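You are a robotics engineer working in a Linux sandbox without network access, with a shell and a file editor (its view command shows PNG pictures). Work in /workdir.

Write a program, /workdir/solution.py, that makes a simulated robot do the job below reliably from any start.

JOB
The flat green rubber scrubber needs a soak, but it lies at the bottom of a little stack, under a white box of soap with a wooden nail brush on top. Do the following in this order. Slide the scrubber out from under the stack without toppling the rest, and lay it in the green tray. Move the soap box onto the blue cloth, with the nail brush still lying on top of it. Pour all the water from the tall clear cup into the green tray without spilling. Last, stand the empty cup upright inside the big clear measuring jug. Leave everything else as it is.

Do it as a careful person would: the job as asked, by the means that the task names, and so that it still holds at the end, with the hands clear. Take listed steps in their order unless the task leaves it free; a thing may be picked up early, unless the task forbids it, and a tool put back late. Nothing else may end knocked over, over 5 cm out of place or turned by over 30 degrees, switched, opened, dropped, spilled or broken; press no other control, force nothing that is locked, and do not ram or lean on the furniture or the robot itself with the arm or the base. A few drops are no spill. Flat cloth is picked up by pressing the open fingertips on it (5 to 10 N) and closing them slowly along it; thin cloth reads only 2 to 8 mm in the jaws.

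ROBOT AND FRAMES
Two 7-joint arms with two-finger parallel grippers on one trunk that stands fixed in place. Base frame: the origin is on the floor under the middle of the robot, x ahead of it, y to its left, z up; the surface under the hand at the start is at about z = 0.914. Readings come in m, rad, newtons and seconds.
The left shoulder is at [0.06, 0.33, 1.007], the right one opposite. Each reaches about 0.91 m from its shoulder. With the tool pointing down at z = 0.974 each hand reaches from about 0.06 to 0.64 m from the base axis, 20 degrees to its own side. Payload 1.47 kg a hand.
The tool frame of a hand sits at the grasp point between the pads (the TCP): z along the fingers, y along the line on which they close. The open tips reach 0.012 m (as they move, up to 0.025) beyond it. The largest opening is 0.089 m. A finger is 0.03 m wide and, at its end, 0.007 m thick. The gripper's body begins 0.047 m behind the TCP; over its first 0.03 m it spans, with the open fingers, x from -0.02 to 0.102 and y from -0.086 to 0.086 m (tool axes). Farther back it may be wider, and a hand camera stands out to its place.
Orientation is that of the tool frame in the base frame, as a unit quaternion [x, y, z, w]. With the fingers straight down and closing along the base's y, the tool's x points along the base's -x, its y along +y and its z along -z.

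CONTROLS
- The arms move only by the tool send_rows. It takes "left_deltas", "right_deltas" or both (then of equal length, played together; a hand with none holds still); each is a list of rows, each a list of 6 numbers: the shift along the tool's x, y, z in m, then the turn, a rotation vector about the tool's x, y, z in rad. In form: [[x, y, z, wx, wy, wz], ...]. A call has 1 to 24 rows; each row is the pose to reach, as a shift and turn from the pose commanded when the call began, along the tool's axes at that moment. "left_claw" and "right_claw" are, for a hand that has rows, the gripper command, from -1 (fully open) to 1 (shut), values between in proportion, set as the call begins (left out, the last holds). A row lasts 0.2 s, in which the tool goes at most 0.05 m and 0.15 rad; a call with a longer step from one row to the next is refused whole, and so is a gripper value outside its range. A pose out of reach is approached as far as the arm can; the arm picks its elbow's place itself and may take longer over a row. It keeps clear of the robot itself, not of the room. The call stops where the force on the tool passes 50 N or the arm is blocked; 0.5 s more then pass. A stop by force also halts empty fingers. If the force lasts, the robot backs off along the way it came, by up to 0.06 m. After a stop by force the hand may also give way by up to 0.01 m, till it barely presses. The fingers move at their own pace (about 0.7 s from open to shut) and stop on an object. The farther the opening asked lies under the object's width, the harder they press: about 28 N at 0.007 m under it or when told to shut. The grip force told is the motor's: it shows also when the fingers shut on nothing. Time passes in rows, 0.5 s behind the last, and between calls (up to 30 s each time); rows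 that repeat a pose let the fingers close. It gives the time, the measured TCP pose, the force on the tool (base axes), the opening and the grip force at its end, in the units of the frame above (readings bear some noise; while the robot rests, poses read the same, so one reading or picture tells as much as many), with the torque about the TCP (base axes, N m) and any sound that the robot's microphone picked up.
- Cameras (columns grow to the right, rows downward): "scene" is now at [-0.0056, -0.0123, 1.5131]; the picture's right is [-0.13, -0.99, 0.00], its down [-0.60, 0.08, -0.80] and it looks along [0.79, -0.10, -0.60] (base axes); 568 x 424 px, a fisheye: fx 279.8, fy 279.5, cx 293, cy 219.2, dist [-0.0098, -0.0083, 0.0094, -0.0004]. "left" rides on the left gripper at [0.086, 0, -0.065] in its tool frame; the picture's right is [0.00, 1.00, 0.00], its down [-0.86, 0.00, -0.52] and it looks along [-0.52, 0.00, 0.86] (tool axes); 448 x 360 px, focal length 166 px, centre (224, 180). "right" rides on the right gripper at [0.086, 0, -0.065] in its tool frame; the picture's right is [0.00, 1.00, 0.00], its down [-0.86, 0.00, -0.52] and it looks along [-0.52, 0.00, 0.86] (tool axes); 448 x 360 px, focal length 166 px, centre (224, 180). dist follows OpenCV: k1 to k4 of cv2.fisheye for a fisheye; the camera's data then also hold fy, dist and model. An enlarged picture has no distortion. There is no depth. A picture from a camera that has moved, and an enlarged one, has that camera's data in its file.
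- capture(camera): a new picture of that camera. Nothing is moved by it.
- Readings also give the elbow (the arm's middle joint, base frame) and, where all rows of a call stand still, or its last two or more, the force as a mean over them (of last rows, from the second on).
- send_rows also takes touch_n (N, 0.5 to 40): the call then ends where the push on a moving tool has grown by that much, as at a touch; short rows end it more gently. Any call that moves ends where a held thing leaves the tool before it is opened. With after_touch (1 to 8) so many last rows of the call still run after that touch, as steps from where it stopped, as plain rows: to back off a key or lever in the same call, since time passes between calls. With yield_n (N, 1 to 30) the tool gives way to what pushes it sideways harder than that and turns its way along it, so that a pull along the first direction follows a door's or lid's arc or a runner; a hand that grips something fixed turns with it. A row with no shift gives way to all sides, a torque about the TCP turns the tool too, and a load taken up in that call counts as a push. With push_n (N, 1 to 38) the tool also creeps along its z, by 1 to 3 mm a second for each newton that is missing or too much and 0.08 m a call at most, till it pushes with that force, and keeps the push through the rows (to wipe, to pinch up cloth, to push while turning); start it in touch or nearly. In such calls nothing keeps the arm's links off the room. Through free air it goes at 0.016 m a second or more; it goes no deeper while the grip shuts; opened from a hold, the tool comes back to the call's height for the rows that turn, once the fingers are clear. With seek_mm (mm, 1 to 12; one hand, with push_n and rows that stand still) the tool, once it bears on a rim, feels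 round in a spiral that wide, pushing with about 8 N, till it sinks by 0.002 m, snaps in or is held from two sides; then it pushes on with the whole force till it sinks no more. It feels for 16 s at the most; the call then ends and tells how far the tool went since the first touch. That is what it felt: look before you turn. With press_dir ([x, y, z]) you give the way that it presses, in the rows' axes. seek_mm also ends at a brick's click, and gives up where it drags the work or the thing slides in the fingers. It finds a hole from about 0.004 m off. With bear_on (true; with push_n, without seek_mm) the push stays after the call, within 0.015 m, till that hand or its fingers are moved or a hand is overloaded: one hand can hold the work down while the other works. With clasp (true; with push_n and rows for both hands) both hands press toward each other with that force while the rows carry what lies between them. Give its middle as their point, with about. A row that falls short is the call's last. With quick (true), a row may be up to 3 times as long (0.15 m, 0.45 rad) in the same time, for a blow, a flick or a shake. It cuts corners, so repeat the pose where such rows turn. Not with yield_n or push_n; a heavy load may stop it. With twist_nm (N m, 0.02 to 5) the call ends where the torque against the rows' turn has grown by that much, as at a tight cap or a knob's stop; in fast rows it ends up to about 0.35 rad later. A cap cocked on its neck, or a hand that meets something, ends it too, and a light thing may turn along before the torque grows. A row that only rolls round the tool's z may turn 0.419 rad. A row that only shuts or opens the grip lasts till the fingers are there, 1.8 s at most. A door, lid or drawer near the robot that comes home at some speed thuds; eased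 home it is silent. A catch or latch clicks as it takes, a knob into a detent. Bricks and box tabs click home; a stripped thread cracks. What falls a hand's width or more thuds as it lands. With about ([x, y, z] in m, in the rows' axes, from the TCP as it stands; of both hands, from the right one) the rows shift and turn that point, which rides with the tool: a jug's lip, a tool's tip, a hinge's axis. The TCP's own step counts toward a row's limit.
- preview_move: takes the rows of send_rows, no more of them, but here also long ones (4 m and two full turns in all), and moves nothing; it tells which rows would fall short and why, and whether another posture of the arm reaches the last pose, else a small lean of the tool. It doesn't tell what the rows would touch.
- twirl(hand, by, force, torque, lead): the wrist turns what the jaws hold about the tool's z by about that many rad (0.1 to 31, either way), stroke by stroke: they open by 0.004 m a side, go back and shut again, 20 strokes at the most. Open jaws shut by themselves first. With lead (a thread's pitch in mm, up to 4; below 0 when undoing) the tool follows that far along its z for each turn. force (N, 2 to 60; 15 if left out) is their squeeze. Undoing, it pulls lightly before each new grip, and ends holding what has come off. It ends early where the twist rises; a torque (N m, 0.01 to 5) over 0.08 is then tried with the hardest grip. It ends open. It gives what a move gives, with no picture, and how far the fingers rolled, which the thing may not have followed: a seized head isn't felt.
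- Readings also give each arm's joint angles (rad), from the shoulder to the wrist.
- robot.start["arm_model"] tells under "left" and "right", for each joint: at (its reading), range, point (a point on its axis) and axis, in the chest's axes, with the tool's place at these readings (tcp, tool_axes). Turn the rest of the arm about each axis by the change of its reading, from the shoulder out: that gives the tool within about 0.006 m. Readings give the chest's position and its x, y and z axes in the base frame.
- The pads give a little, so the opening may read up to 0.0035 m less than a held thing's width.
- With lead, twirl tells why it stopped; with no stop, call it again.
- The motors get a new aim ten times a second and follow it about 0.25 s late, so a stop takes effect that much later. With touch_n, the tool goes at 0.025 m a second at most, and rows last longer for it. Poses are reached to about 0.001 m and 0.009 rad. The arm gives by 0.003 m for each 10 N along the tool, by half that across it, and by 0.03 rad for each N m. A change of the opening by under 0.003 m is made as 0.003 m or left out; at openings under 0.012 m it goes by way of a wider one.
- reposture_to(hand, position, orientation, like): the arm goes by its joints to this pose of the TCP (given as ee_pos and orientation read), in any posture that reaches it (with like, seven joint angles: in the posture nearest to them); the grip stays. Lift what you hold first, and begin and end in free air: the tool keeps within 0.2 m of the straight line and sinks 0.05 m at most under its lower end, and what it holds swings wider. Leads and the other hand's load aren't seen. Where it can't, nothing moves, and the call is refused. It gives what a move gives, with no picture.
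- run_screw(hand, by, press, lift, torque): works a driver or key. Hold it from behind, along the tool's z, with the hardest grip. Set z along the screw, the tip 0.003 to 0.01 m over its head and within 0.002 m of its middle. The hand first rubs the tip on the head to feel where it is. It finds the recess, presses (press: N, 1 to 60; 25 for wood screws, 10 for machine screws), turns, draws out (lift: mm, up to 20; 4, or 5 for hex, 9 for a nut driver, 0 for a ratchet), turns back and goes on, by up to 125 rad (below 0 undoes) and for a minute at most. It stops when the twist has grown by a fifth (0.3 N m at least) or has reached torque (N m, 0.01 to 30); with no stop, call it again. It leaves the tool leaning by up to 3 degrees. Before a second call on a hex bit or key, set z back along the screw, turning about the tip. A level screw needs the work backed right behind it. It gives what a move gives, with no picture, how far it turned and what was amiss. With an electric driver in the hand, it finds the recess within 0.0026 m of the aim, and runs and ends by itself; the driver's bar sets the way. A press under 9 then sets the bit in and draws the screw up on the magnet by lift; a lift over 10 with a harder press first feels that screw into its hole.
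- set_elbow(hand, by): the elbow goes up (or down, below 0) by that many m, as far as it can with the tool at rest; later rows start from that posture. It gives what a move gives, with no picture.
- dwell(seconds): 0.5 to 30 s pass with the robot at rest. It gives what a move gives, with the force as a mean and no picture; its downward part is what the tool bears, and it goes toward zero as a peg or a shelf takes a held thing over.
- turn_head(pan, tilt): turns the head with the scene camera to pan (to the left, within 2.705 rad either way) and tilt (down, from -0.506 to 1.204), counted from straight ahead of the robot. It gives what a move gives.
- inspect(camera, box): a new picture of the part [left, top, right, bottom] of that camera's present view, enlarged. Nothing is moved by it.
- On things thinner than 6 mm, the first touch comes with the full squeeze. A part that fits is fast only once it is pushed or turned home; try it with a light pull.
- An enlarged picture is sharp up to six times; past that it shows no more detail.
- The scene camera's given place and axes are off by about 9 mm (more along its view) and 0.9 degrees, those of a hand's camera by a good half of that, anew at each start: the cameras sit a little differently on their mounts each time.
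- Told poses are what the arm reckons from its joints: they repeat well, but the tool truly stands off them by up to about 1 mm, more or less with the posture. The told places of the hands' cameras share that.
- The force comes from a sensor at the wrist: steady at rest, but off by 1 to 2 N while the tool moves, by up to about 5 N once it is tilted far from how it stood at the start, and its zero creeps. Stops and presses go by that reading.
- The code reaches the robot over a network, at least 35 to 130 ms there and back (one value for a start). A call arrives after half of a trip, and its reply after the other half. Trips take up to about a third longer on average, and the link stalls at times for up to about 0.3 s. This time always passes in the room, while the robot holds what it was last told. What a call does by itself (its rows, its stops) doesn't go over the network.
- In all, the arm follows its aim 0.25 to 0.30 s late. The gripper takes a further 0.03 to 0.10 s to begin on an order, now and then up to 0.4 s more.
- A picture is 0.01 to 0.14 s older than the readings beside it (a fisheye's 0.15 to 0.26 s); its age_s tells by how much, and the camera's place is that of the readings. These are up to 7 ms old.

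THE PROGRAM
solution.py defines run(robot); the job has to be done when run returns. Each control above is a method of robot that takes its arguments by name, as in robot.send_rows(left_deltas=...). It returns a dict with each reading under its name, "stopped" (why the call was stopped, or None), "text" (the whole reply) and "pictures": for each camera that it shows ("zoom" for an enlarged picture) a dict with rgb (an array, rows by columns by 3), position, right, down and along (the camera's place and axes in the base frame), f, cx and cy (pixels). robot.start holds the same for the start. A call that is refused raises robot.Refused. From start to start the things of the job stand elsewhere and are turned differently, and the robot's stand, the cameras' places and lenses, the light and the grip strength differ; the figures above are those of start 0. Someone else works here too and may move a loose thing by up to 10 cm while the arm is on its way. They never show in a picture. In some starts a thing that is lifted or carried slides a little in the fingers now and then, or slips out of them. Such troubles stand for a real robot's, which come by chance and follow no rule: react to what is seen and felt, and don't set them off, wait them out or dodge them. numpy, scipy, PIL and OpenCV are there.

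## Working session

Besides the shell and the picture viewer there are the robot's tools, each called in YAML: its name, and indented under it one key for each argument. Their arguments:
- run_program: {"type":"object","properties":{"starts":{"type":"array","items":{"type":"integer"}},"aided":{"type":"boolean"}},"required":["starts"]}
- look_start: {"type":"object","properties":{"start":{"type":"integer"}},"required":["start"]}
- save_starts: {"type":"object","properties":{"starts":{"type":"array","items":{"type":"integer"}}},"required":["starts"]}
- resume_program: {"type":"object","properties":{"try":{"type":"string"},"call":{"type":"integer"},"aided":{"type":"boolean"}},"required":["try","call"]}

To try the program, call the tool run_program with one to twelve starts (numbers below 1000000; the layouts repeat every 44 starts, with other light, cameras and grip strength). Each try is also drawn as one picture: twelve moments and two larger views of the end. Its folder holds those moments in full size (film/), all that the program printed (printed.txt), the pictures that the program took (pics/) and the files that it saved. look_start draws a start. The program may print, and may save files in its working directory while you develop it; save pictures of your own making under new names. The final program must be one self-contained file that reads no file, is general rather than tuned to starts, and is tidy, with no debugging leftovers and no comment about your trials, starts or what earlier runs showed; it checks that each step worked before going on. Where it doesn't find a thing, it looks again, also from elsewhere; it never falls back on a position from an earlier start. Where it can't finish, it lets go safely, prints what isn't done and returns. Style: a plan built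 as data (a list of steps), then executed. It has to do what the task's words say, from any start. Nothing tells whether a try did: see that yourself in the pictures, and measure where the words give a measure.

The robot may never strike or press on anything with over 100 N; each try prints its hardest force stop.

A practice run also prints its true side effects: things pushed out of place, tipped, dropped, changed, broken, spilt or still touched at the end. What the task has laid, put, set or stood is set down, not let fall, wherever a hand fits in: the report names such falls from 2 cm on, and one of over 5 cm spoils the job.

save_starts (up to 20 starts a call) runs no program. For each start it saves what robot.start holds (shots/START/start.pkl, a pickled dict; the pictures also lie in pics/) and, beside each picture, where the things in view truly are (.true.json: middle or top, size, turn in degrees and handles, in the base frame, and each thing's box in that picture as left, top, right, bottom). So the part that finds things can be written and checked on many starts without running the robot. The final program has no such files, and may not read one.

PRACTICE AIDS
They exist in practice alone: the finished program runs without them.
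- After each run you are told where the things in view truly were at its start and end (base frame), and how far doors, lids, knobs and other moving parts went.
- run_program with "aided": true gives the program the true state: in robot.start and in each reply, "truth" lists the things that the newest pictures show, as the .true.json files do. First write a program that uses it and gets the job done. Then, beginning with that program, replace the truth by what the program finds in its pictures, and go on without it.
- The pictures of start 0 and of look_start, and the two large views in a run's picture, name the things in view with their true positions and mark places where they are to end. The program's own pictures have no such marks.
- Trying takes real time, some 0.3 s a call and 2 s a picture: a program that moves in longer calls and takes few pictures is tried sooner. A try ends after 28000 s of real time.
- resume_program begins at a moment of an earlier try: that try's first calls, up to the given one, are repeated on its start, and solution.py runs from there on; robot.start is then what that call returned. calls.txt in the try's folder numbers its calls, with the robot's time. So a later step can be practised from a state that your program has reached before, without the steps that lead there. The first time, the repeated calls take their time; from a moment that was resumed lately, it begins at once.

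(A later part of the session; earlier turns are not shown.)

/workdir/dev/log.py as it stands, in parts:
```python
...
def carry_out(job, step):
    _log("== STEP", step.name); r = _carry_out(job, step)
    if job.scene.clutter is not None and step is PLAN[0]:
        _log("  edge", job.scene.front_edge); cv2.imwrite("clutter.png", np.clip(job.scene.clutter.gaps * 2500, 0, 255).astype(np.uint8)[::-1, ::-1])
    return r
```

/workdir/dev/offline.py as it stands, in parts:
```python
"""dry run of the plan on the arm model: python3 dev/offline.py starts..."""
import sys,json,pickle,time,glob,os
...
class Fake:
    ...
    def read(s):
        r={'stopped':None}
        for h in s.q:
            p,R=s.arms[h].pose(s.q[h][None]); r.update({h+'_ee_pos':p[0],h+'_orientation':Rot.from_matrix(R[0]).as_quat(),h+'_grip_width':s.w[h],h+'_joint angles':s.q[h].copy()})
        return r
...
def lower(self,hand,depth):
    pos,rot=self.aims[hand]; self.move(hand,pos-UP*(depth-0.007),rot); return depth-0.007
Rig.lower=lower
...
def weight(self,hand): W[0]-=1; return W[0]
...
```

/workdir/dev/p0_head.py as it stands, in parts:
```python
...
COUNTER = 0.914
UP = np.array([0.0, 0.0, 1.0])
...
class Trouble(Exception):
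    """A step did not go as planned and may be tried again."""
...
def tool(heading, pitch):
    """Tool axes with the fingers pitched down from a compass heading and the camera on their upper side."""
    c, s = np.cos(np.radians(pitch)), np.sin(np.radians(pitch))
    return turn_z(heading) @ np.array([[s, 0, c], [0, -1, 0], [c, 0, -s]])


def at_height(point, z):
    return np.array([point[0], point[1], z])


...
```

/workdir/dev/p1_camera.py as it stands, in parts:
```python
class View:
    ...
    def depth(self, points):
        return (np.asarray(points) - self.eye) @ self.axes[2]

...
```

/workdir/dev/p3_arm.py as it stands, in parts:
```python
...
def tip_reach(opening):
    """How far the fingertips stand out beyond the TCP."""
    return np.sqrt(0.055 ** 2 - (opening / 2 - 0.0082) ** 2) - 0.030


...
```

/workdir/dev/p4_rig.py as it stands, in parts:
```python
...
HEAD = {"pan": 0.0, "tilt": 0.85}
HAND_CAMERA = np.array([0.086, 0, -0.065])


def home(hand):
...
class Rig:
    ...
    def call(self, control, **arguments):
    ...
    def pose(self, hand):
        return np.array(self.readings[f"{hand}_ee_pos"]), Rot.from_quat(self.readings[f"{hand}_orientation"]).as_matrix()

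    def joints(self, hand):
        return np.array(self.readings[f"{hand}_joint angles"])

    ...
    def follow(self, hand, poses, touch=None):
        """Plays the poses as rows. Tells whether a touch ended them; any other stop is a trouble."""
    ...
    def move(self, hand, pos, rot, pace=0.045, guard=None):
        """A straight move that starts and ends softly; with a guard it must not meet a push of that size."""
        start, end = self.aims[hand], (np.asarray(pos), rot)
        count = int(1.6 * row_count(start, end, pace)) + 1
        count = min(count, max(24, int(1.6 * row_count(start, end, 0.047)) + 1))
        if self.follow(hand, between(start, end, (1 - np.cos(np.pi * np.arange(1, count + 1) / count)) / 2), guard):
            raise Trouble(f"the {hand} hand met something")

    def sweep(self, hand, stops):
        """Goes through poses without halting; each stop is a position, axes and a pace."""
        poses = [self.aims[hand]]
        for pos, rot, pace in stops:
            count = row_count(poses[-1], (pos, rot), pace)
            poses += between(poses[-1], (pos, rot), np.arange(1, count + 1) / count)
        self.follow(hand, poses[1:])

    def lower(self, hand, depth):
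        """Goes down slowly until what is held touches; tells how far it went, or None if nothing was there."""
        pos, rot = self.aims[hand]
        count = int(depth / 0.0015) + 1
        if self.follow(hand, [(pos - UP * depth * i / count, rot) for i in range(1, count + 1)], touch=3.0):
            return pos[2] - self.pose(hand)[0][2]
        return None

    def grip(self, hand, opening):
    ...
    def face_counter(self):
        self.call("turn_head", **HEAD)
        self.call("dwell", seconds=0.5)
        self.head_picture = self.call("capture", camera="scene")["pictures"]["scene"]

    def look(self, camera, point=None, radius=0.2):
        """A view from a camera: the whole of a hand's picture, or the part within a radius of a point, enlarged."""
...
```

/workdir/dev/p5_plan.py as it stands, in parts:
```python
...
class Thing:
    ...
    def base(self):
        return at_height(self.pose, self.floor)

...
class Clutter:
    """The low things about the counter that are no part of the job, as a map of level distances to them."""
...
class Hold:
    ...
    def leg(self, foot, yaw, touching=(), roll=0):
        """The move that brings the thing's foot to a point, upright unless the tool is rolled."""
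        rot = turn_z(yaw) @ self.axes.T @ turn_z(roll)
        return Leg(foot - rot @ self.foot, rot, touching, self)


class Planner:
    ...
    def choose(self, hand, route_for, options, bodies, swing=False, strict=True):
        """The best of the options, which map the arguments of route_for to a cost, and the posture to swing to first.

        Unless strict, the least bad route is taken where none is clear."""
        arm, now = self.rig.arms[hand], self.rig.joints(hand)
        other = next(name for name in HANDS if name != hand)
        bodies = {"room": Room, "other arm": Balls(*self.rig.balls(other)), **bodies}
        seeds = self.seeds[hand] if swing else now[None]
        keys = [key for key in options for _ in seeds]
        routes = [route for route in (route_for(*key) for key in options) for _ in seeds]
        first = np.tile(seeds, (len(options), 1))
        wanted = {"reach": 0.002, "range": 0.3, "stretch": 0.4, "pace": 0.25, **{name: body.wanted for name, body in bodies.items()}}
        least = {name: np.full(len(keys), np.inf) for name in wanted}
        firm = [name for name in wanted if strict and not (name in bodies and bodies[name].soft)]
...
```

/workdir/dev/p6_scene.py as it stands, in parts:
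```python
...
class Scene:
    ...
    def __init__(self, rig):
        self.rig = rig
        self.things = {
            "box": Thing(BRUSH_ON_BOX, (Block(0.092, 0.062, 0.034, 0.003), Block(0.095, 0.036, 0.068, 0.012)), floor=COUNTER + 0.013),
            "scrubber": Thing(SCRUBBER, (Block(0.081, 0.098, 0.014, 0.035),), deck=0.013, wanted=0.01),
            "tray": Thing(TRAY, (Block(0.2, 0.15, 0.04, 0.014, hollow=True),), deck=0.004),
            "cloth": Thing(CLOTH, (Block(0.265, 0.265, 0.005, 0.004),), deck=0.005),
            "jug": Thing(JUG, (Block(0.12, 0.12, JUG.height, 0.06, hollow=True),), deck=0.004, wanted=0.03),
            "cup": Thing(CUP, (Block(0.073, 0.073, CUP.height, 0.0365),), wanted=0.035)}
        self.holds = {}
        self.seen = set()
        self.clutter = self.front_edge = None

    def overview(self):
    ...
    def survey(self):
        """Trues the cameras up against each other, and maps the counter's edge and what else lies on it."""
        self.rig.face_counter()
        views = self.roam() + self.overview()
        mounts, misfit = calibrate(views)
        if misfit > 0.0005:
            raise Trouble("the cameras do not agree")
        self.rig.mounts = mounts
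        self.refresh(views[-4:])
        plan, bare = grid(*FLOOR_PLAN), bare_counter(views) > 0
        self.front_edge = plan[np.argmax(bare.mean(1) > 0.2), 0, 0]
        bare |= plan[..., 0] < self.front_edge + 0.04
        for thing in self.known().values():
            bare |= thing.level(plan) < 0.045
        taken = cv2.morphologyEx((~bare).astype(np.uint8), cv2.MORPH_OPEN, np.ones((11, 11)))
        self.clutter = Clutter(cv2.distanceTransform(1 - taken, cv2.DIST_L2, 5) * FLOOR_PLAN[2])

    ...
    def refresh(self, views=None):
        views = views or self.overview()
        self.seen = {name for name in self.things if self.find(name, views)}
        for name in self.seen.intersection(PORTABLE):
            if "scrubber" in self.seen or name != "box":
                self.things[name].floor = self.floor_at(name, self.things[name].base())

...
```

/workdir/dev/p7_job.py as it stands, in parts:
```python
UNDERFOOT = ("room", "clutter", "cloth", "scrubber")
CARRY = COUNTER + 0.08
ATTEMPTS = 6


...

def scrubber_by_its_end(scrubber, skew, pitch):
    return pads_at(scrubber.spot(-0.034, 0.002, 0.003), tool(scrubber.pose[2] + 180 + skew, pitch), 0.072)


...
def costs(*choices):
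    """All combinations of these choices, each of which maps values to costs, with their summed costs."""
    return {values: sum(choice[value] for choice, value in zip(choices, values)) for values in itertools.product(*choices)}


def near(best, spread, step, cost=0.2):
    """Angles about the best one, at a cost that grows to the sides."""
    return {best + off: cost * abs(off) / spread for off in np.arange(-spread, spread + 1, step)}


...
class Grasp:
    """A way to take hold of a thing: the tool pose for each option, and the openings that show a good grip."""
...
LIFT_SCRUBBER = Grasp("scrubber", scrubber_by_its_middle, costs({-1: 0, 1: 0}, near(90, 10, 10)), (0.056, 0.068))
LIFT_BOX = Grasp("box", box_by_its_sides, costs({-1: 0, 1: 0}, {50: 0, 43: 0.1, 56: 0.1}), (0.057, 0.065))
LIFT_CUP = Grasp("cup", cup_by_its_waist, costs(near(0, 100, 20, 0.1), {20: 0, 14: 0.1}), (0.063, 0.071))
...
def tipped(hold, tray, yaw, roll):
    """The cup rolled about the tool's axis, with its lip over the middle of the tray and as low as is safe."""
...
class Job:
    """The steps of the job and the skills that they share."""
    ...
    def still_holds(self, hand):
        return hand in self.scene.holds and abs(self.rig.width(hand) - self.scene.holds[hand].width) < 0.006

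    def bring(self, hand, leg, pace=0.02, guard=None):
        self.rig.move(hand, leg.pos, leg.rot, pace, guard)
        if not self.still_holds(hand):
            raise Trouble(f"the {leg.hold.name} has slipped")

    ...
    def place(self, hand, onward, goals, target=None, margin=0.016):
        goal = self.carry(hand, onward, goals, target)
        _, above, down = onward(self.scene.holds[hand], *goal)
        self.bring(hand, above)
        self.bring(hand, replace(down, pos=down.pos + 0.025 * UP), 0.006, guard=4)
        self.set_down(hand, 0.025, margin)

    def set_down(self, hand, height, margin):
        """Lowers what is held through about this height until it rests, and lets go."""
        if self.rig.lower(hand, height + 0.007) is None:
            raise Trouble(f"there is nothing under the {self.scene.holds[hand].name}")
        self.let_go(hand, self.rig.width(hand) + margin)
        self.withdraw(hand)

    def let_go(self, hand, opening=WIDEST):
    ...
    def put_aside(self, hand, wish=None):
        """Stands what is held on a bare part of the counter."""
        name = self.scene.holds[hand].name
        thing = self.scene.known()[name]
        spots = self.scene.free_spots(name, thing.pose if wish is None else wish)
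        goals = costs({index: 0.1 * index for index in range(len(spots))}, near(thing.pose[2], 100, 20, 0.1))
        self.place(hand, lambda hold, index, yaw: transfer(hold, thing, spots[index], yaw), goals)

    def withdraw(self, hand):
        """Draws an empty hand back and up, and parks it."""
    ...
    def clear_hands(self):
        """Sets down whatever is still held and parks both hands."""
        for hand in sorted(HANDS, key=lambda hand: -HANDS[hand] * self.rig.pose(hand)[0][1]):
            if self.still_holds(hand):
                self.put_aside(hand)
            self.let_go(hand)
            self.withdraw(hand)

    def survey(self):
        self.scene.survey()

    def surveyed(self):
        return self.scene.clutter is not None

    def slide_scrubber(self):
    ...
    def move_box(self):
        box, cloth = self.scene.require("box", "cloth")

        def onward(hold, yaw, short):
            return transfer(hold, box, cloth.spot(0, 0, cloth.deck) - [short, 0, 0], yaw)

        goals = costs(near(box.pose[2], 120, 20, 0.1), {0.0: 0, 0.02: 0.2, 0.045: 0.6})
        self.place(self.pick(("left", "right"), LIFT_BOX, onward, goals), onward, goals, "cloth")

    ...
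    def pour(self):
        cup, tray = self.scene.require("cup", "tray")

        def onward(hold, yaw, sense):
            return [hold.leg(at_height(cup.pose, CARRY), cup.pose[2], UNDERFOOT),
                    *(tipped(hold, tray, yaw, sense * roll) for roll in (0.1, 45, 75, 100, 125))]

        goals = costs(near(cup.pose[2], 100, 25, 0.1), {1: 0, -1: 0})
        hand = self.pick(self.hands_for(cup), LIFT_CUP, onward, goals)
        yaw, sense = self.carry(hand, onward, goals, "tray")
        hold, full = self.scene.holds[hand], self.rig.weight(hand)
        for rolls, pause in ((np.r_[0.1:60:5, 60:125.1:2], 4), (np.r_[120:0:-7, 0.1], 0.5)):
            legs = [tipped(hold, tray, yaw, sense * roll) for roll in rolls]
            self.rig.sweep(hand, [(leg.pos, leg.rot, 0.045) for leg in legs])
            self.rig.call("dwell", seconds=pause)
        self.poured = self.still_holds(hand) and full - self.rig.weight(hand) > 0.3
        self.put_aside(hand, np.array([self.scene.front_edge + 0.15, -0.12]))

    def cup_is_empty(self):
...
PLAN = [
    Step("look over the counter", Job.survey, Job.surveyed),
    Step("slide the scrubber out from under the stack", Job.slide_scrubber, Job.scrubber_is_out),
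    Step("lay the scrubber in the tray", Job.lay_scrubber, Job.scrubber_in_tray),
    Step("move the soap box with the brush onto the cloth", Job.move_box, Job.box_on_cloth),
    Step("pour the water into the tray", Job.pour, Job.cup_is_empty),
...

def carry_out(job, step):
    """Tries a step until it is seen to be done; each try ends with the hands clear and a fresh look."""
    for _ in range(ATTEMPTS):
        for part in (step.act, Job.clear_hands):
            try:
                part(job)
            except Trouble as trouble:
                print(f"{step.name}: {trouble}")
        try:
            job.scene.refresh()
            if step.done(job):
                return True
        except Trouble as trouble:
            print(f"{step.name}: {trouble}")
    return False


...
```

View /workdir/runs/011_start3/film.png

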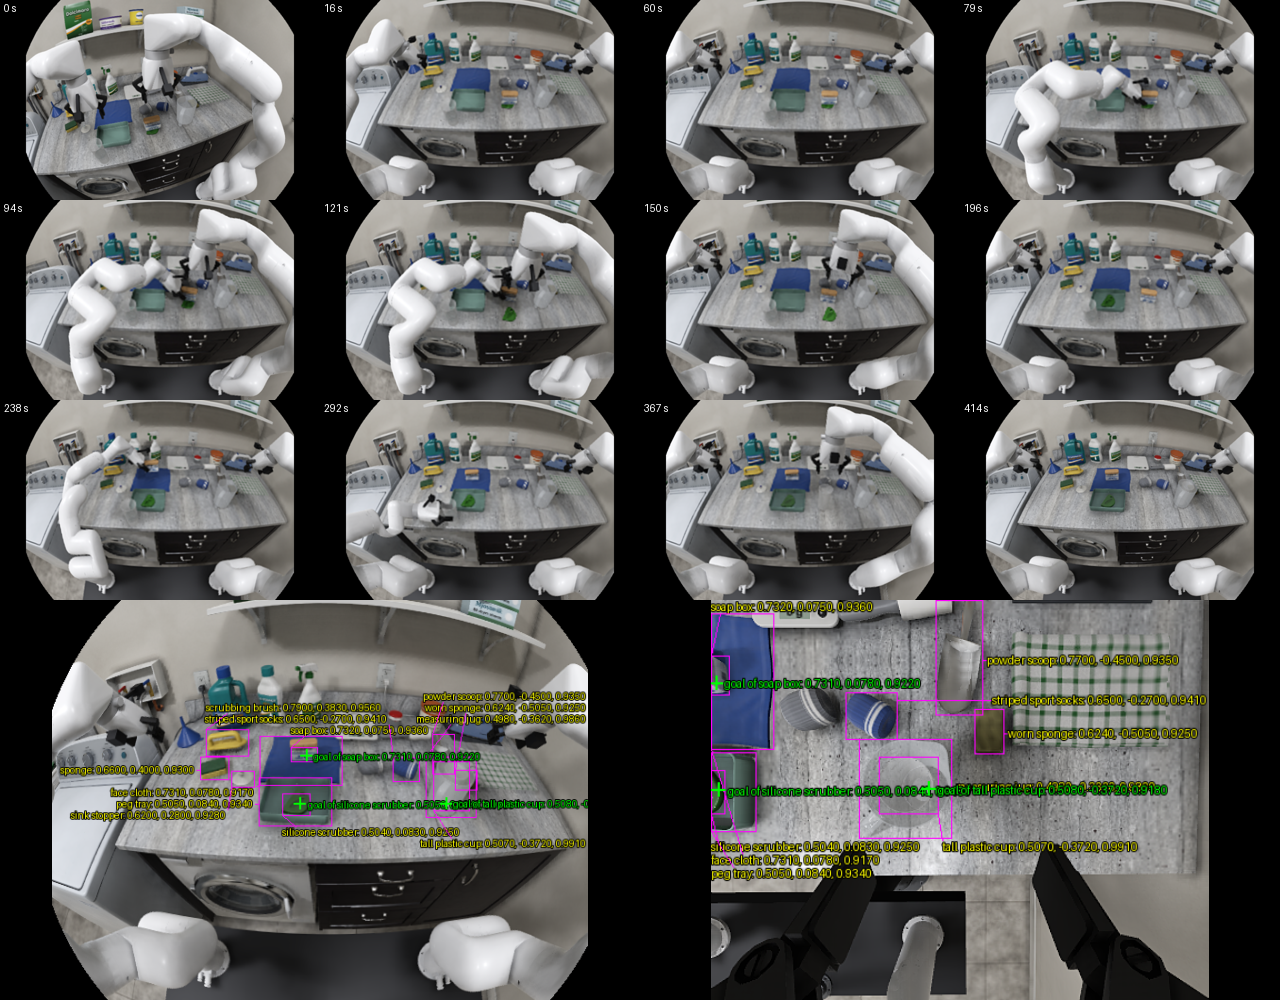

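```bash
cd /workdir; python3 - <<'E'
import re
p='dev/p7_job.py'; s=open(p).read()
s=s.replace('''CARRY = COUNTER + 0.08
''','''CARRY = COUNTER + 0.08
SLACK = 0.03
''')
s=s.replace('''def scrubber_by_its_end(''','''def box_from_above(box, end, pitch):
    """The pads on both sides of the box's middle, as far down as the brush under the palm allows."""
    rot = tool(box.pose[2] + 90 * end, pitch)
    return at_height(box.base() - tip_reach(0.061) * rot[:, 2], box.floor + 0.072 - (rot @ PALM_EDGE)[2]), rot


def scrubber_by_its_end(''',1)
s=s.replace('''LIFT_BOX = Grasp("box", box_by_its_sides, costs({-1: 0, 1: 0}, {50: 0, 43: 0.1, 56: 0.1}), (0.057, 0.065))''',
'''LIFT_BOX = Grasp("box", box_from_above, costs({-1: 0, 1: 0}, {90: 0, 83: 0.1, 76: 0.35}), (0.057, 0.065))''')
s=s.replace('''        self.bring(hand, replace(down, pos=down.pos + 0.025 * UP), 0.006, guard=4)
        self.set_down(hand, 0.025, margin)
''','''        self.bring(hand, replace(down, pos=down.pos + SLACK * UP), 0.006, guard=4)
        self.set_down(hand, SLACK, margin)
''')
s=s.replace('''        if self.rig.lower(hand, height + 0.007) is None:''','''        if not self.rig.lower(hand, height + SLACK):''')
s=s.replace('''goals = costs(near(box.pose[2], 120, 20, 0.1), {0.0: 0, 0.02: 0.2, 0.045: 0.6})''','''goals = costs(near(box.pose[2], 120, 30, 0.1), {0.0: 0, 0.025: 0.1, 0.05: 0.3, 0.07: 0.7})''')
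s=s.replace('''        hold, full = self.scene.holds[hand], self.rig.weight(hand)
        for rolls, pause in ((np.r_[0.1:60:5, 60:125.1:2], 4), (np.r_[120:0:-7, 0.1], 0.5)):
            legs = [tipped(hold, tray, yaw, sense * roll) for roll in rolls]
            self.rig.sweep(hand, [(leg.pos, leg.rot, 0.045) for leg in legs])
            self.rig.call("dwell", seconds=pause)
        self.poured = self.still_holds(hand) and full - self.rig.weight(hand) > 0.3
        self.put_aside(hand, np.array([self.scene.front_edge + 0.15, -0.12]))
''','''        if self.tip(hand, yaw, sense) < 0.3:
            self.tip(hand, yaw, sense)
        self.poured = self.still_holds(hand)
        self.put_aside(hand, np.array([self.scene.front_edge + 0.15, -0.12]))

    def tip(self, hand, yaw, sense):
        """Turns the cup mouth down over the tray, lets it drain and rights it; tells how much weight it lost."""
        before = self.rig.weight(hand)
        for rolls, pause in ((np.r_[0.1:60:5, 60:125.1:2], 4), (np.r_[120:0:-7, 0.1], 0.5)):
            legs = [tipped(self.scene.holds[hand], self.scene.things["tray"], yaw, sense * roll) for roll in rolls]
            self.rig.sweep(hand, [(leg.pos, leg.rot, 0.045) for leg in legs])
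            self.rig.call("dwell", seconds=pause)
        return before - self.rig.weight(hand)
''')
s=s.replace('''    def survey(self):
        self.scene.survey()

    def surveyed(self):
        return self.scene.clutter is not None
''','''    def give_up(self):
        """Lowers what is still held onto whatever lies under it, and lets go."""
        for hand in list(self.scene.holds):
            if self.still_holds(hand):
                self.rig.lower(hand, self.rig.aims[hand][0][2] - COUNTER)
            self.let_go(hand)
            self.withdraw(hand)

    def survey(self):
        self.rig.face_counter()
        self.clear_hands()
        self.scene.survey()

    def surveyed(self):
        return self.scene.front_edge is not None
''')
s=s[:s.index('def carry_out(')]+'''def attempt(job, action, name):
    """Tells whether an action ran through without trouble and without answering False."""
    try:
        return action(job) in (None, True)
    except Trouble as trouble:
        print(f"{name}: {trouble}")
        return False


def carry_out(job, step):
    """Tries a step until it is seen to be done; each try ends with the hands clear and a fresh look."""
    for _ in range(ATTEMPTS):
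        attempt(job, step.act, step.name)
        if not any(attempt(job, Job.clear_hands, step.name) for _ in range(ATTEMPTS)):
            break
        job.scene.refresh()
        if attempt(job, step.done, step.name):
            return True
    return False


def run(robot):
    job = Job(robot)
    for index, step in enumerate(PLAN):
        if not carry_out(job, step):
            attempt(job, Job.give_up, step.name)
            print("Not done: " + "; ".join(later.name for later in PLAN[index:]))
            return
    print("The job is done.")
'''
open(p,'w').write(s)
p='dev/p4_rig.py'; s=open(p).read()
s=s.replace('''HAND_CAMERA = np.array([0.086, 0, -0.065])
''','''HAND_CAMERA = np.array([0.086, 0, -0.065])
PALM_EDGE = np.array([-0.02, 0, -0.047])
''')
s=s.replace('''        """Goes down slowly until what is held touches; tells how far it went, or None if nothing was there."""
        pos, rot = self.aims[hand]
        count = int(depth / 0.0015) + 1
        if self.follow(hand, [(pos - UP * depth * i / count, rot) for i in range(1, count + 1)], touch=3.0):
            return pos[2] - self.pose(hand)[0][2]
        return None
''','''        """Goes down slowly until what is held touches; tells whether it did within this depth."""
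        pos, rot = self.aims[hand]
        count = int(depth / 0.0015) + 1
        return self.follow(hand, [(pos - UP * depth * i / count, rot) for i in range(1, count + 1)], touch=3.0)
''')
open(p,'w').write(s)
p='dev/p6_scene.py'; s=open(p).read()
s=s.replace('''        self.clutter = self.front_edge = None
''','''        self.clutter = Clutter(np.ones((1, 1)))
        self.front_edge = None
''')
s=s.replace('''        self.rig.face_counter()
''','')
open(p,'w').write(s)
p='dev/p5_plan.py'; s=open(p).read()
s=s.replace('''        arm, now = self.rig.arms[hand], self.rig.joints(hand)
''','''        if not options:
            raise Trouble(f"no place for the {hand} hand to go")
        arm, now = self.rig.arms[hand], self.rig.joints(hand)
''')
open(p,'w').write(s)
p='dev/offline.py'; s=open(p).read()
s=s.replace("self.move(hand,pos-UP*(depth-0.007),rot); return depth-0.007","self.move(hand,pos-UP*(depth-SLACK),rot); return True\nRig.face_counter=lambda s:None")
open(p,'w').write(s)
p='dev/log.py'; s=open(p).read()
s=s.replace("job.scene.clutter is not None","job.scene.front_edge is not None")
open(p,'w').write(s)
E
(python3 dev/offline.py 0 1 2 3 4 8 9 > tmp/o1.txt 2>&1 &  python3 dev/offline.py 13 14 16 17 18 > tmp/o2.txt 2>&1; wait); cat tmp/o1.txt tmp/o2.txt | grep -E "==|FAIL|Not done|Trace|Error|, (90|83|76)\], \[[-0-9.]*, 0" | cut -c1-220
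```

```text
== start 0 {'scrubber': [0.5, -0.15, 0.0], 'tray': [0.45, 0.09, 79.0], 'box': [0.51, -0.16, 0.0], 'cloth': [0.73, 0.08, 0.0], 'cup': [0.51, 0.44, 0.0], 'jug': [0.49, -0.47, 0.0]}
   FAIL left Job.pick.<locals>.route_for leg 0 {'reach': '0.00/-0.036', 'stretch': '0.50/0.165', 'room': '0.97/0.089'}
   right pick     [[1, 76], [-42.0, 0.07]] c=1.82 15/1080 8.9s {'stretch': 0.241, 'box': 0.006}
== start 1 {'scrubber': [0.5, -0.1, 0.0], 'tray': [0.41, 0.1, -25.0], 'box': [0.51, -0.1, 0.0], 'cloth': [0.73, 0.13, 0.0], 'cup': [0.38, 0.36, 0.0], 'jug': [0.62, -0.78, 0.0]}
   FAIL left Job.pick.<locals>.route_for leg 0 {'reach': '0.00/-0.010', 'range': '0.97/0.607', 'stretch': '0.33/0.065', 'pace': '0.97/0.490', 'room': '0.97/0.089'}
   FAIL right Job.pick.<locals>.route_for leg 4 {'reach': '0.00/-0.004', 'range': '0.88/0.753', 'stretch': '0.25/0.234', 'pace': '0.89/0.495', 'room': '1.00/0.090', 'cloth': '1.00/0.251'}
   FAIL left Job.pick.<locals>.route_for leg 0 {'reach': '0.00/-0.010', 'range': '0.97/0.607', 'stretch': '0.33/0.065', 'pace': '0.97/0.490', 'room': '0.97/0.089'}
   FAIL right Job.pick.<locals>.route_for leg 4 {'reach': '0.00/-0.004', 'range': '0.88/0.753', 'stretch': '0.25/0.234', 'pace': '0.89/0.495', 'room': '1.00/0.090', 'cloth': '1.00/0.251'}
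   FAIL left Job.pick.<locals>.route_for leg 0 {'reach': '0.00/-0.010', 'range': '0.97/0.607', 'stretch': '0.33/0.065', 'pace': '0.97/0.490', 'room': '0.97/0.089'}
   FAIL right Job.pick.<locals>.route_for leg 4 {'reach': '0.00/-0.004', 'range': '0.88/0.753', 'stretch': '0.25/0.234', 'pace': '0.89/0.495', 'room': '1.00/0.090', 'cloth': '1.00/0.251'}
   FAIL left Job.pick.<locals>.route_for leg 0 {'reach': '0.00/-0.010', 'range': '0.97/0.607', 'stretch': '0.33/0.065', 'pace': '0.97/0.490', 'room': '0.97/0.089'}
   FAIL right Job.pick.<locals>.route_for leg 4 {'reach': '0.00/-0.004', 'range': '0.88/0.753', 'stretch': '0.25/0.234', 'pace': '0.89/0.495', 'room': '1.00/0.090', 'cloth': '1.00/0.251'}
   FAIL left Job.pick.<locals>.route_for leg 0 {'reach': '0.00/-0.010', 'range': '0.97/0.607', 'stretch': '0.33/0.065', 'pace': '0.97/0.490', 'room': '0.97/0.089'}
   FAIL right Job.pick.<locals>.route_for leg 4 {'reach': '0.00/-0.004', 'range': '0.88/0.753', 'stretch': '0.25/0.234', 'pace': '0.89/0.495', 'room': '1.00/0.090', 'cloth': '1.00/0.251'}
   FAIL left Job.pick.<locals>.route_for leg 0 {'reach': '0.00/-0.010', 'range': '0.97/0.607', 'stretch': '0.33/0.065', 'pace': '0.97/0.490', 'room': '0.97/0.089'}
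   FAIL right Job.pick.<locals>.route_for leg 4 {'reach': '0.00/-0.004', 'range': '0.88/0.753', 'stretch': '0.25/0.234', 'pace': '0.89/0.495', 'room': '1.00/0.090', 'cloth': '1.00/0.251'}
Not done: move the soap box with the brush onto the cloth; pour the water into the tray; stand the cup in the jug
== start 2 {'scrubber': [0.55, -0.1, 0.0], 'tray': [0.48, 0.21, -6.0], 'box': [0.56, -0.1, 0.0], 'cloth': [0.78, 0.13, 0.0], 'cup': [0.44, 0.48, 0.0], 'jug': [0.48, -0.48, 0.0]}
   FAIL left Job.pick.<locals>.route_for leg 0 {'reach': '0.00/-0.054', 'range': '0.93/0.658', 'stretch': '0.33/0.116', 'pace': '0.83/0.492'}
   FAIL right Job.pick.<locals>.route_for leg 4 {'reach': '0.00/-0.015', 'range': '0.94/0.732', 'stretch': '0.17/0.190', 'pace': '0.80/0.469', 'room': '1.00/0.093', 'cloth': '1.00/0.250'}
   FAIL left Job.pick.<locals>.route_for leg 0 {'reach': '0.00/-0.054', 'range': '0.93/0.658', 'stretch': '0.33/0.116', 'pace': '0.83/0.492'}
   FAIL right Job.pick.<locals>.route_for leg 4 {'reach': '0.00/-0.015', 'range': '0.94/0.732', 'stretch': '0.17/0.190', 'pace': '0.80/0.469', 'room': '1.00/0.093', 'cloth': '1.00/0.250'}
   FAIL left Job.pick.<locals>.route_for leg 0 {'reach': '0.00/-0.054', 'range': '0.93/0.658', 'stretch': '0.33/0.116', 'pace': '0.83/0.492'}
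   FAIL right Job.pick.<locals>.route_for leg 4 {'reach': '0.00/-0.015', 'range': '0.94/0.732', 'stretch': '0.17/0.190', 'pace': '0.80/0.469', 'room': '1.00/0.093', 'cloth': '1.00/0.250'}
   FAIL left Job.pick.<locals>.route_for leg 0 {'reach': '0.00/-0.054', 'range': '0.93/0.658', 'stretch': '0.33/0.116', 'pace': '0.83/0.492'}
   FAIL right Job.pick.<locals>.route_for leg 4 {'reach': '0.00/-0.015', 'range': '0.94/0.732', 'stretch': '0.17/0.190', 'pace': '0.80/0.469', 'room': '1.00/0.093', 'cloth': '1.00/0.250'}
   FAIL left Job.pick.<locals>.route_for leg 0 {'reach': '0.00/-0.054', 'range': '0.93/0.658', 'stretch': '0.33/0.116', 'pace': '0.83/0.492'}
   FAIL right Job.pick.<locals>.route_for leg 4 {'reach': '0.00/-0.015', 'range': '0.94/0.732', 'stretch': '0.17/0.190', 'pace': '0.80/0.469', 'room': '1.00/0.093', 'cloth': '1.00/0.250'}
   FAIL left Job.pick.<locals>.route_for leg 0 {'reach': '0.00/-0.054', 'range': '0.93/0.658', 'stretch': '0.33/0.116', 'pace': '0.83/0.492'}
   FAIL right Job.pick.<locals>.route_for leg 4 {'reach': '0.00/-0.015', 'range': '0.94/0.732', 'stretch': '0.17/0.190', 'pace': '0.80/0.469', 'room': '1.00/0.093', 'cloth': '1.00/0.250'}
Not done: move the soap box with the brush onto the cloth; pour the water into the tray; stand the cup in the jug
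== start 3 {'scrubber': [0.5, -0.15, 0.0], 'tray': [0.5, 0.08, -3.0], 'box': [0.51, -0.16, 0.0], 'cloth': [0.73, 0.08, 0.0], 'cup': [0.36, 0.15, 0.0], 'jug': [0.51, -0.37, 0.0]}
   FAIL left Job.pick.<locals>.route_for leg 0 {'reach': '0.00/-0.034', 'range': '0.97/0.695', 'stretch': '0.50/0.153', 'room': '0.97/0.088'}
   right pick     [[-1, 76], [108.0, 0.07]] c=2.04 15/1080 6.9s {'stretch': 0.225, 'box': 0.006, 'handle': 0.031}
   FAIL left Job.pick.<locals>.route_for leg 0 {'reach': '0.17/0.002', 'range': '0.97/0.688', 'stretch': '0.17/0.163', 'pace': '0.67/0.499'}
   FAIL right Job.pick.<locals>.route_for leg 0 {'reach': '0.00/-0.043', 'range': '0.90/0.552', 'stretch': '0.20/0.167'}
   FAIL left Job.pick.<locals>.route_for leg 0 {'reach': '0.17/0.002', 'range': '0.97/0.688', 'stretch': '0.17/0.163', 'pace': '0.67/0.499'}
   FAIL right Job.pick.<locals>.route_for leg 0 {'reach': '0.00/-0.043', 'range': '0.90/0.552', 'stretch': '0.20/0.167'}
   FAIL left Job.pick.<locals>.route_for leg 0 {'reach': '0.17/0.002', 'range': '0.97/0.688', 'stretch': '0.17/0.163', 'pace': '0.67/0.499'}
   FAIL right Job.pick.<locals>.route_for leg 0 {'reach': '0.00/-0.043', 'range': '0.90/0.552', 'stretch': '0.20/0.167'}
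   FAIL left Job.pick.<locals>.route_for leg 0 {'reach': '0.17/0.002', 'range': '0.97/0.688', 'stretch': '0.17/0.163', 'pace': '0.67/0.499'}
   FAIL right Job.pick.<locals>.route_for leg 0 {'reach': '0.00/-0.043', 'range': '0.90/0.552', 'stretch': '0.20/0.167'}
   FAIL left Job.pick.<locals>.route_for leg 0 {'reach': '0.17/0.002', 'range': '0.97/0.688', 'stretch': '0.17/0.163', 'pace': '0.67/0.499'}
   FAIL right Job.pick.<locals>.route_for leg 0 {'reach': '0.00/-0.043', 'range': '0.90/0.552', 'stretch': '0.20/0.167'}
Not done: move the soap box with the brush onto the cloth; pour the water into the tray; stand the cup in the jug
== start 4 {'scrubber': [0.55, -0.15, 0.0], 'tray': [0.48, 0.13, -32.0], 'box': [0.56, -0.16, 0.0], 'cloth': [0.78, 0.08, 0.0], 'cup': [0.49, 0.37, 0.0], 'jug': [0.56, -0.39, 0.0]}
   FAIL left Job.pick.<locals>.route_for leg 0 {'reach': '0.00/-0.075', 'range': '0.90/0.611', 'stretch': '0.07/0.205', 'pace': '0.97/0.487'}
   FAIL right Job.pick.<locals>.route_for leg 4 {'reach': '0.17/0.002', 'range': '0.94/0.739', 'stretch': '0.24/0.199', 'pace': '0.93/0.499'}
   FAIL left Job.pick.<locals>.route_for leg 0 {'reach': '0.00/-0.075', 'range': '0.90/0.611', 'stretch': '0.07/0.205', 'pace': '0.97/0.487'}
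   FAIL right Job.pick.<locals>.route_for leg 4 {'reach': '0.17/0.002', 'range': '0.94/0.739', 'stretch': '0.24/0.199', 'pace': '0.93/0.499'}
   FAIL left Job.pick.<locals>.route_for leg 0 {'reach': '0.00/-0.075', 'range': '0.90/0.611', 'stretch': '0.07/0.205', 'pace': '0.97/0.487'}
   FAIL right Job.pick.<locals>.route_for leg 4 {'reach': '0.17/0.002', 'range': '0.94/0.739', 'stretch': '0.24/0.199', 'pace': '0.93/0.499'}
   FAIL left Job.pick.<locals>.route_for leg 0 {'reach': '0.00/-0.075', 'range': '0.90/0.611', 'stretch': '0.07/0.205', 'pace': '0.97/0.487'}
   FAIL right Job.pick.<locals>.route_for leg 4 {'reach': '0.17/0.002', 'range': '0.94/0.739', 'stretch': '0.24/0.199', 'pace': '0.93/0.499'}
   FAIL left Job.pick.<locals>.route_for leg 0 {'reach': '0.00/-0.075', 'range': '0.90/0.611', 'stretch': '0.07/0.205', 'pace': '0.97/0.487'}
   FAIL right Job.pick.<locals>.route_for leg 4 {'reach': '0.17/0.002', 'range': '0.94/0.739', 'stretch': '0.24/0.199', 'pace': '0.93/0.499'}
   FAIL left Job.pick.<locals>.route_for leg 0 {'reach': '0.00/-0.075', 'range': '0.90/0.611', 'stretch': '0.07/0.205', 'pace': '0.97/0.487'}
   FAIL right Job.pick.<locals>.route_for leg 4 {'reach': '0.17/0.002', 'range': '0.94/0.739', 'stretch': '0.24/0.199', 'pace': '0.93/0.499'}
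Not done: move the soap box with the brush onto the cloth; pour the water into the tray; stand the cup in the jug
== start 8 {'scrubber': [0.5, -0.2, 0.0], 'tray': [0.42, 0.05, 8.0], 'box': [0.51, -0.2, 0.0], 'cloth': [0.73, 0.03, 0.0], 'cup': [0.44, 0.23, 0.0], 'jug': [0.45, -0.47, 0.0]}
   FAIL left Job.pick.<locals>.route_for leg 0 {'reach': '0.00/-0.062', 'stretch': '0.63/0.207', 'pace': '0.83/0.481', 'room': '0.97/0.088'}
   right pick     [[1, 76], [-42.0, 0.05]] c=1.28 77/1080 5.0s {'box': 0.006}
== start 9 {'scrubber': [0.5, -0.2, 0.0], 'tray': [0.5, 0.07, 3.0], 'box': [0.51, -0.2, 0.0], 'cloth': [0.73, 0.03, 0.0], 'cup': [0.45, 0.25, 0.0], 'jug': [0.38, -0.46, 0.0]}
   FAIL left Job.pick.<locals>.route_for leg 0 {'reach': '0.00/-0.062', 'stretch': '0.67/0.215', 'pace': '0.83/0.475', 'room': '0.97/0.087'}
   right pick     [[1, 76], [-42.0, 0.05]] c=1.28 77/1080 6.3s {'box': 0.006}
== start 13 {'scrubber': [0.45, -0.15, 0.0], 'tray': [0.39, 0.18, -27.0], 'box': [0.46, -0.16, 0.0], 'cloth': [0.68, 0.08, 0.0], 'cup': [0.42, 0.48, 0.0], 'jug': [0.42, -0.38, 0.0]}
   FAIL left Job.pick.<locals>.route_for leg 0 {'reach': '0.00/-0.003', 'stretch': '0.00/-0.034', 'room': '0.97/0.088'}
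   right pick     [[1, 76], [-42.0, 0.025]] c=1.19 124/1080 9.5s {'stretch': 0.294, 'box': 0.006, 'handle': 0.029}
== start 14 {'scrubber': [0.55, -0.1, 0.0], 'tray': [0.52, 0.12, 79.0], 'box': [0.56, -0.1, 0.0], 'cloth': [0.78, 0.13, 0.0], 'cup': [0.58, 0.59, 0.0], 'jug': [0.43, -0.5, 0.0]}
   FAIL left Job.pick.<locals>.route_for leg 0 {'reach': '0.00/-0.053', 'range': '0.93/0.658', 'stretch': '0.33/0.115', 'pace': '0.83/0.492'}
   FAIL right Job.pick.<locals>.route_for leg 4 {'reach': '0.00/-0.014', 'range': '0.94/0.733', 'stretch': '0.17/0.190', 'pace': '0.80/0.469', 'room': '1.00/0.092', 'tray': '0.88/0.229', 'cloth': '1.00/0.251'}
   FAIL left Job.pick.<locals>.route_for leg 0 {'reach': '0.00/-0.053', 'range': '0.93/0.658', 'stretch': '0.33/0.115', 'pace': '0.83/0.492'}
   FAIL right Job.pick.<locals>.route_for leg 4 {'reach': '0.00/-0.014', 'range': '0.94/0.733', 'stretch': '0.17/0.190', 'pace': '0.80/0.469', 'room': '1.00/0.092', 'tray': '0.88/0.229', 'cloth': '1.00/0.251'}
   FAIL left Job.pick.<locals>.route_for leg 0 {'reach': '0.00/-0.053', 'range': '0.93/0.658', 'stretch': '0.33/0.115', 'pace': '0.83/0.492'}
   FAIL right Job.pick.<locals>.route_for leg 4 {'reach': '0.00/-0.014', 'range': '0.94/0.733', 'stretch': '0.17/0.190', 'pace': '0.80/0.469', 'room': '1.00/0.092', 'tray': '0.88/0.229', 'cloth': '1.00/0.251'}
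   FAIL left Job.pick.<locals>.route_for leg 0 {'reach': '0.00/-0.053', 'range': '0.93/0.658', 'stretch': '0.33/0.115', 'pace': '0.83/0.492'}
   FAIL right Job.pick.<locals>.route_for leg 4 {'reach': '0.00/-0.014', 'range': '0.94/0.733', 'stretch': '0.17/0.190', 'pace': '0.80/0.469', 'room': '1.00/0.092', 'tray': '0.88/0.229', 'cloth': '1.00/0.251'}
   FAIL left Job.pick.<locals>.route_for leg 0 {'reach': '0.00/-0.053', 'range': '0.93/0.658', 'stretch': '0.33/0.115', 'pace': '0.83/0.492'}
   FAIL right Job.pick.<locals>.route_for leg 4 {'reach': '0.00/-0.014', 'range': '0.94/0.733', 'stretch': '0.17/0.190', 'pace': '0.80/0.469', 'room': '1.00/0.092', 'tray': '0.88/0.229', 'cloth': '1.00/0.251'}
   FAIL left Job.pick.<locals>.route_for leg 0 {'reach': '0.00/-0.053', 'range': '0.93/0.658', 'stretch': '0.33/0.115', 'pace': '0.83/0.492'}
   FAIL right Job.pick.<locals>.route_for leg 4 {'reach': '0.00/-0.014', 'range': '0.94/0.733', 'stretch': '0.17/0.190', 'pace': '0.80/0.469', 'room': '1.00/0.092', 'tray': '0.88/0.229', 'cloth': '1.00/0.251'}
Not done: move the soap box with the brush onto the cloth; pour the water into the tray; stand the cup in the jug
== start 16 {'scrubber': [0.5, -0.1, 0.0], 'tray': [0.4, 0.2, -10.0], 'box': [0.51, -0.1, 0.0], 'cloth': [0.73, 0.13, 0.0], 'cup': [0.4, 0.54, 0.0], 'jug': [0.4, -0.44, 0.0]}
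   FAIL left Job.pick.<locals>.route_for leg 0 {'reach': '0.00/-0.010', 'range': '0.97/0.619', 'stretch': '0.37/0.076', 'pace': '0.97/0.475', 'room': '0.97/0.090'}
   FAIL right Job.pick.<locals>.route_for leg 4 {'reach': '0.00/-0.004', 'range': '0.88/0.758', 'stretch': '0.25/0.234', 'pace': '0.89/0.495', 'room': '1.00/0.090', 'cloth': '1.00/0.251'}
   FAIL left Job.pick.<locals>.route_for leg 0 {'reach': '0.00/-0.010', 'range': '0.97/0.619', 'stretch': '0.37/0.076', 'pace': '0.97/0.475', 'room': '0.97/0.090'}
   FAIL right Job.pick.<locals>.route_for leg 4 {'reach': '0.00/-0.004', 'range': '0.88/0.758', 'stretch': '0.25/0.234', 'pace': '0.89/0.495', 'room': '1.00/0.090', 'cloth': '1.00/0.251'}
   FAIL left Job.pick.<locals>.route_for leg 0 {'reach': '0.00/-0.010', 'range': '0.97/0.619', 'stretch': '0.37/0.076', 'pace': '0.97/0.475', 'room': '0.97/0.090'}
   FAIL right Job.pick.<locals>.route_for leg 4 {'reach': '0.00/-0.004', 'range': '0.88/0.758', 'stretch': '0.25/0.234', 'pace': '0.89/0.495', 'room': '1.00/0.090', 'cloth': '1.00/0.251'}
   FAIL left Job.pick.<locals>.route_for leg 0 {'reach': '0.00/-0.010', 'range': '0.97/0.619', 'stretch': '0.37/0.076', 'pace': '0.97/0.475', 'room': '0.97/0.090'}
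   FAIL right Job.pick.<locals>.route_for leg 4 {'reach': '0.00/-0.004', 'range': '0.88/0.758', 'stretch': '0.25/0.234', 'pace': '0.89/0.495', 'room': '1.00/0.090', 'cloth': '1.00/0.251'}
   FAIL left Job.pick.<locals>.route_for leg 0 {'reach': '0.00/-0.010', 'range': '0.97/0.619', 'stretch': '0.37/0.076', 'pace': '0.97/0.475', 'room': '0.97/0.090'}
   FAIL right Job.pick.<locals>.route_for leg 4 {'reach': '0.00/-0.004', 'range': '0.88/0.758', 'stretch': '0.25/0.234', 'pace': '0.89/0.495', 'room': '1.00/0.090', 'cloth': '1.00/0.251'}
   FAIL left Job.pick.<locals>.route_for leg 0 {'reach': '0.00/-0.010', 'range': '0.97/0.619', 'stretch': '0.37/0.076', 'pace': '0.97/0.475', 'room': '0.97/0.090'}
   FAIL right Job.pick.<locals>.route_for leg 4 {'reach': '0.00/-0.004', 'range': '0.88/0.758', 'stretch': '0.25/0.234', 'pace': '0.89/0.495', 'room': '1.00/0.090', 'cloth': '1.00/0.251'}
Not done: move the soap box with the brush onto the cloth; pour the water into the tray; stand the cup in the jug
== start 17 {'scrubber': [0.5, -0.15, 0.0], 'tray': [0.44, 0.1, -15.0], 'box': [0.51, -0.16, 0.0], 'cloth': [0.73, 0.08, 0.0], 'cup': [0.5, 0.5, 0.0], 'jug': [0.49, -0.38, 0.0]}
   FAIL left Job.pick.<locals>.route_for leg 0 {'reach': '0.00/-0.037', 'range': '0.97/0.689', 'stretch': '0.50/0.147', 'room': '0.97/0.088'}
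   right pick     [[1, 76], [-42.0, 0.07]] c=1.89 15/1080 9.0s {'stretch': 0.239, 'box': 0.006, 'handle': 0.03}
== start 18 {'scrubber': [0.55, -0.15, 0.0], 'tray': [0.43, 0.13, -3.0], 'box': [0.56, -0.16, 0.0], 'cloth': [0.78, 0.08, 0.0], 'cup': [0.46, 0.51, 0.0], 'jug': [0.55, -0.31, 0.0]}
   FAIL left Job.pick.<locals>.route_for leg 0 {'reach': '0.00/-0.070', 'range': '0.97/0.752', 'stretch': '0.03/0.209', 'pace': '0.93/0.494'}
   FAIL right Job.pick.<locals>.route_for leg 4 {'reach': '0.33/0.002', 'range': '1.00/0.892', 'stretch': '0.35/0.349', 'pace': '0.93/0.499', 'cloth': '1.00/0.258', 'jug': '0.83/0.148', 'handle': '0.33/0.132'}
   FAIL left Job.pick.<locals>.route_for leg 0 {'reach': '0.00/-0.070', 'range': '0.97/0.752', 'stretch': '0.03/0.209', 'pace': '0.93/0.494'}
   FAIL right Job.pick.<locals>.route_for leg 4 {'reach': '0.33/0.002', 'range': '1.00/0.892', 'stretch': '0.35/0.349', 'pace': '0.93/0.499', 'cloth': '1.00/0.258', 'jug': '0.83/0.148', 'handle': '0.33/0.132'}
   FAIL left Job.pick.<locals>.route_for leg 0 {'reach': '0.00/-0.070', 'range': '0.97/0.752', 'stretch': '0.03/0.209', 'pace': '0.93/0.494'}
   FAIL right Job.pick.<locals>.route_for leg 4 {'reach': '0.33/0.002', 'range': '1.00/0.892', 'stretch': '0.35/0.349', 'pace': '0.93/0.499', 'cloth': '1.00/0.258', 'jug': '0.83/0.148', 'handle': '0.33/0.132'}
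   FAIL left Job.pick.<locals>.route_for leg 0 {'reach': '0.00/-0.070', 'range': '0.97/0.752', 'stretch': '0.03/0.209', 'pace': '0.93/0.494'}
   FAIL right Job.pick.<locals>.route_for leg 4 {'reach': '0.33/0.002', 'range': '1.00/0.892', 'stretch': '0.35/0.349', 'pace': '0.93/0.499', 'cloth': '1.00/0.258', 'jug': '0.83/0.148', 'handle': '0.33/0.132'}
   FAIL left Job.pick.<locals>.route_for leg 0 {'reach': '0.00/-0.070', 'range': '0.97/0.752', 'stretch': '0.03/0.209', 'pace': '0.93/0.494'}
   FAIL right Job.pick.<locals>.route_for leg 4 {'reach': '0.33/0.002', 'range': '1.00/0.892', 'stretch': '0.35/0.349', 'pace': '0.93/0.499', 'cloth': '1.00/0.258', 'jug': '0.83/0.148', 'handle': '0.33/0.132'}
   FAIL left Job.pick.<locals>.route_for leg 0 {'reach': '0.00/-0.070', 'range': '0.97/0.752', 'stretch': '0.03/0.209', 'pace': '0.93/0.494'}
   FAIL right Job.pick.<locals>.route_for leg 4 {'reach': '0.33/0.002', 'range': '1.00/0.892', 'stretch': '0.35/0.349', 'pace': '0.93/0.499', 'cloth': '1.00/0.258', 'jug': '0.83/0.148', 'handle': '0.33/0.132'}
Not done: move the soap box with the brush onto the cloth; pour the water into the tray; stand the cup in the jug
```

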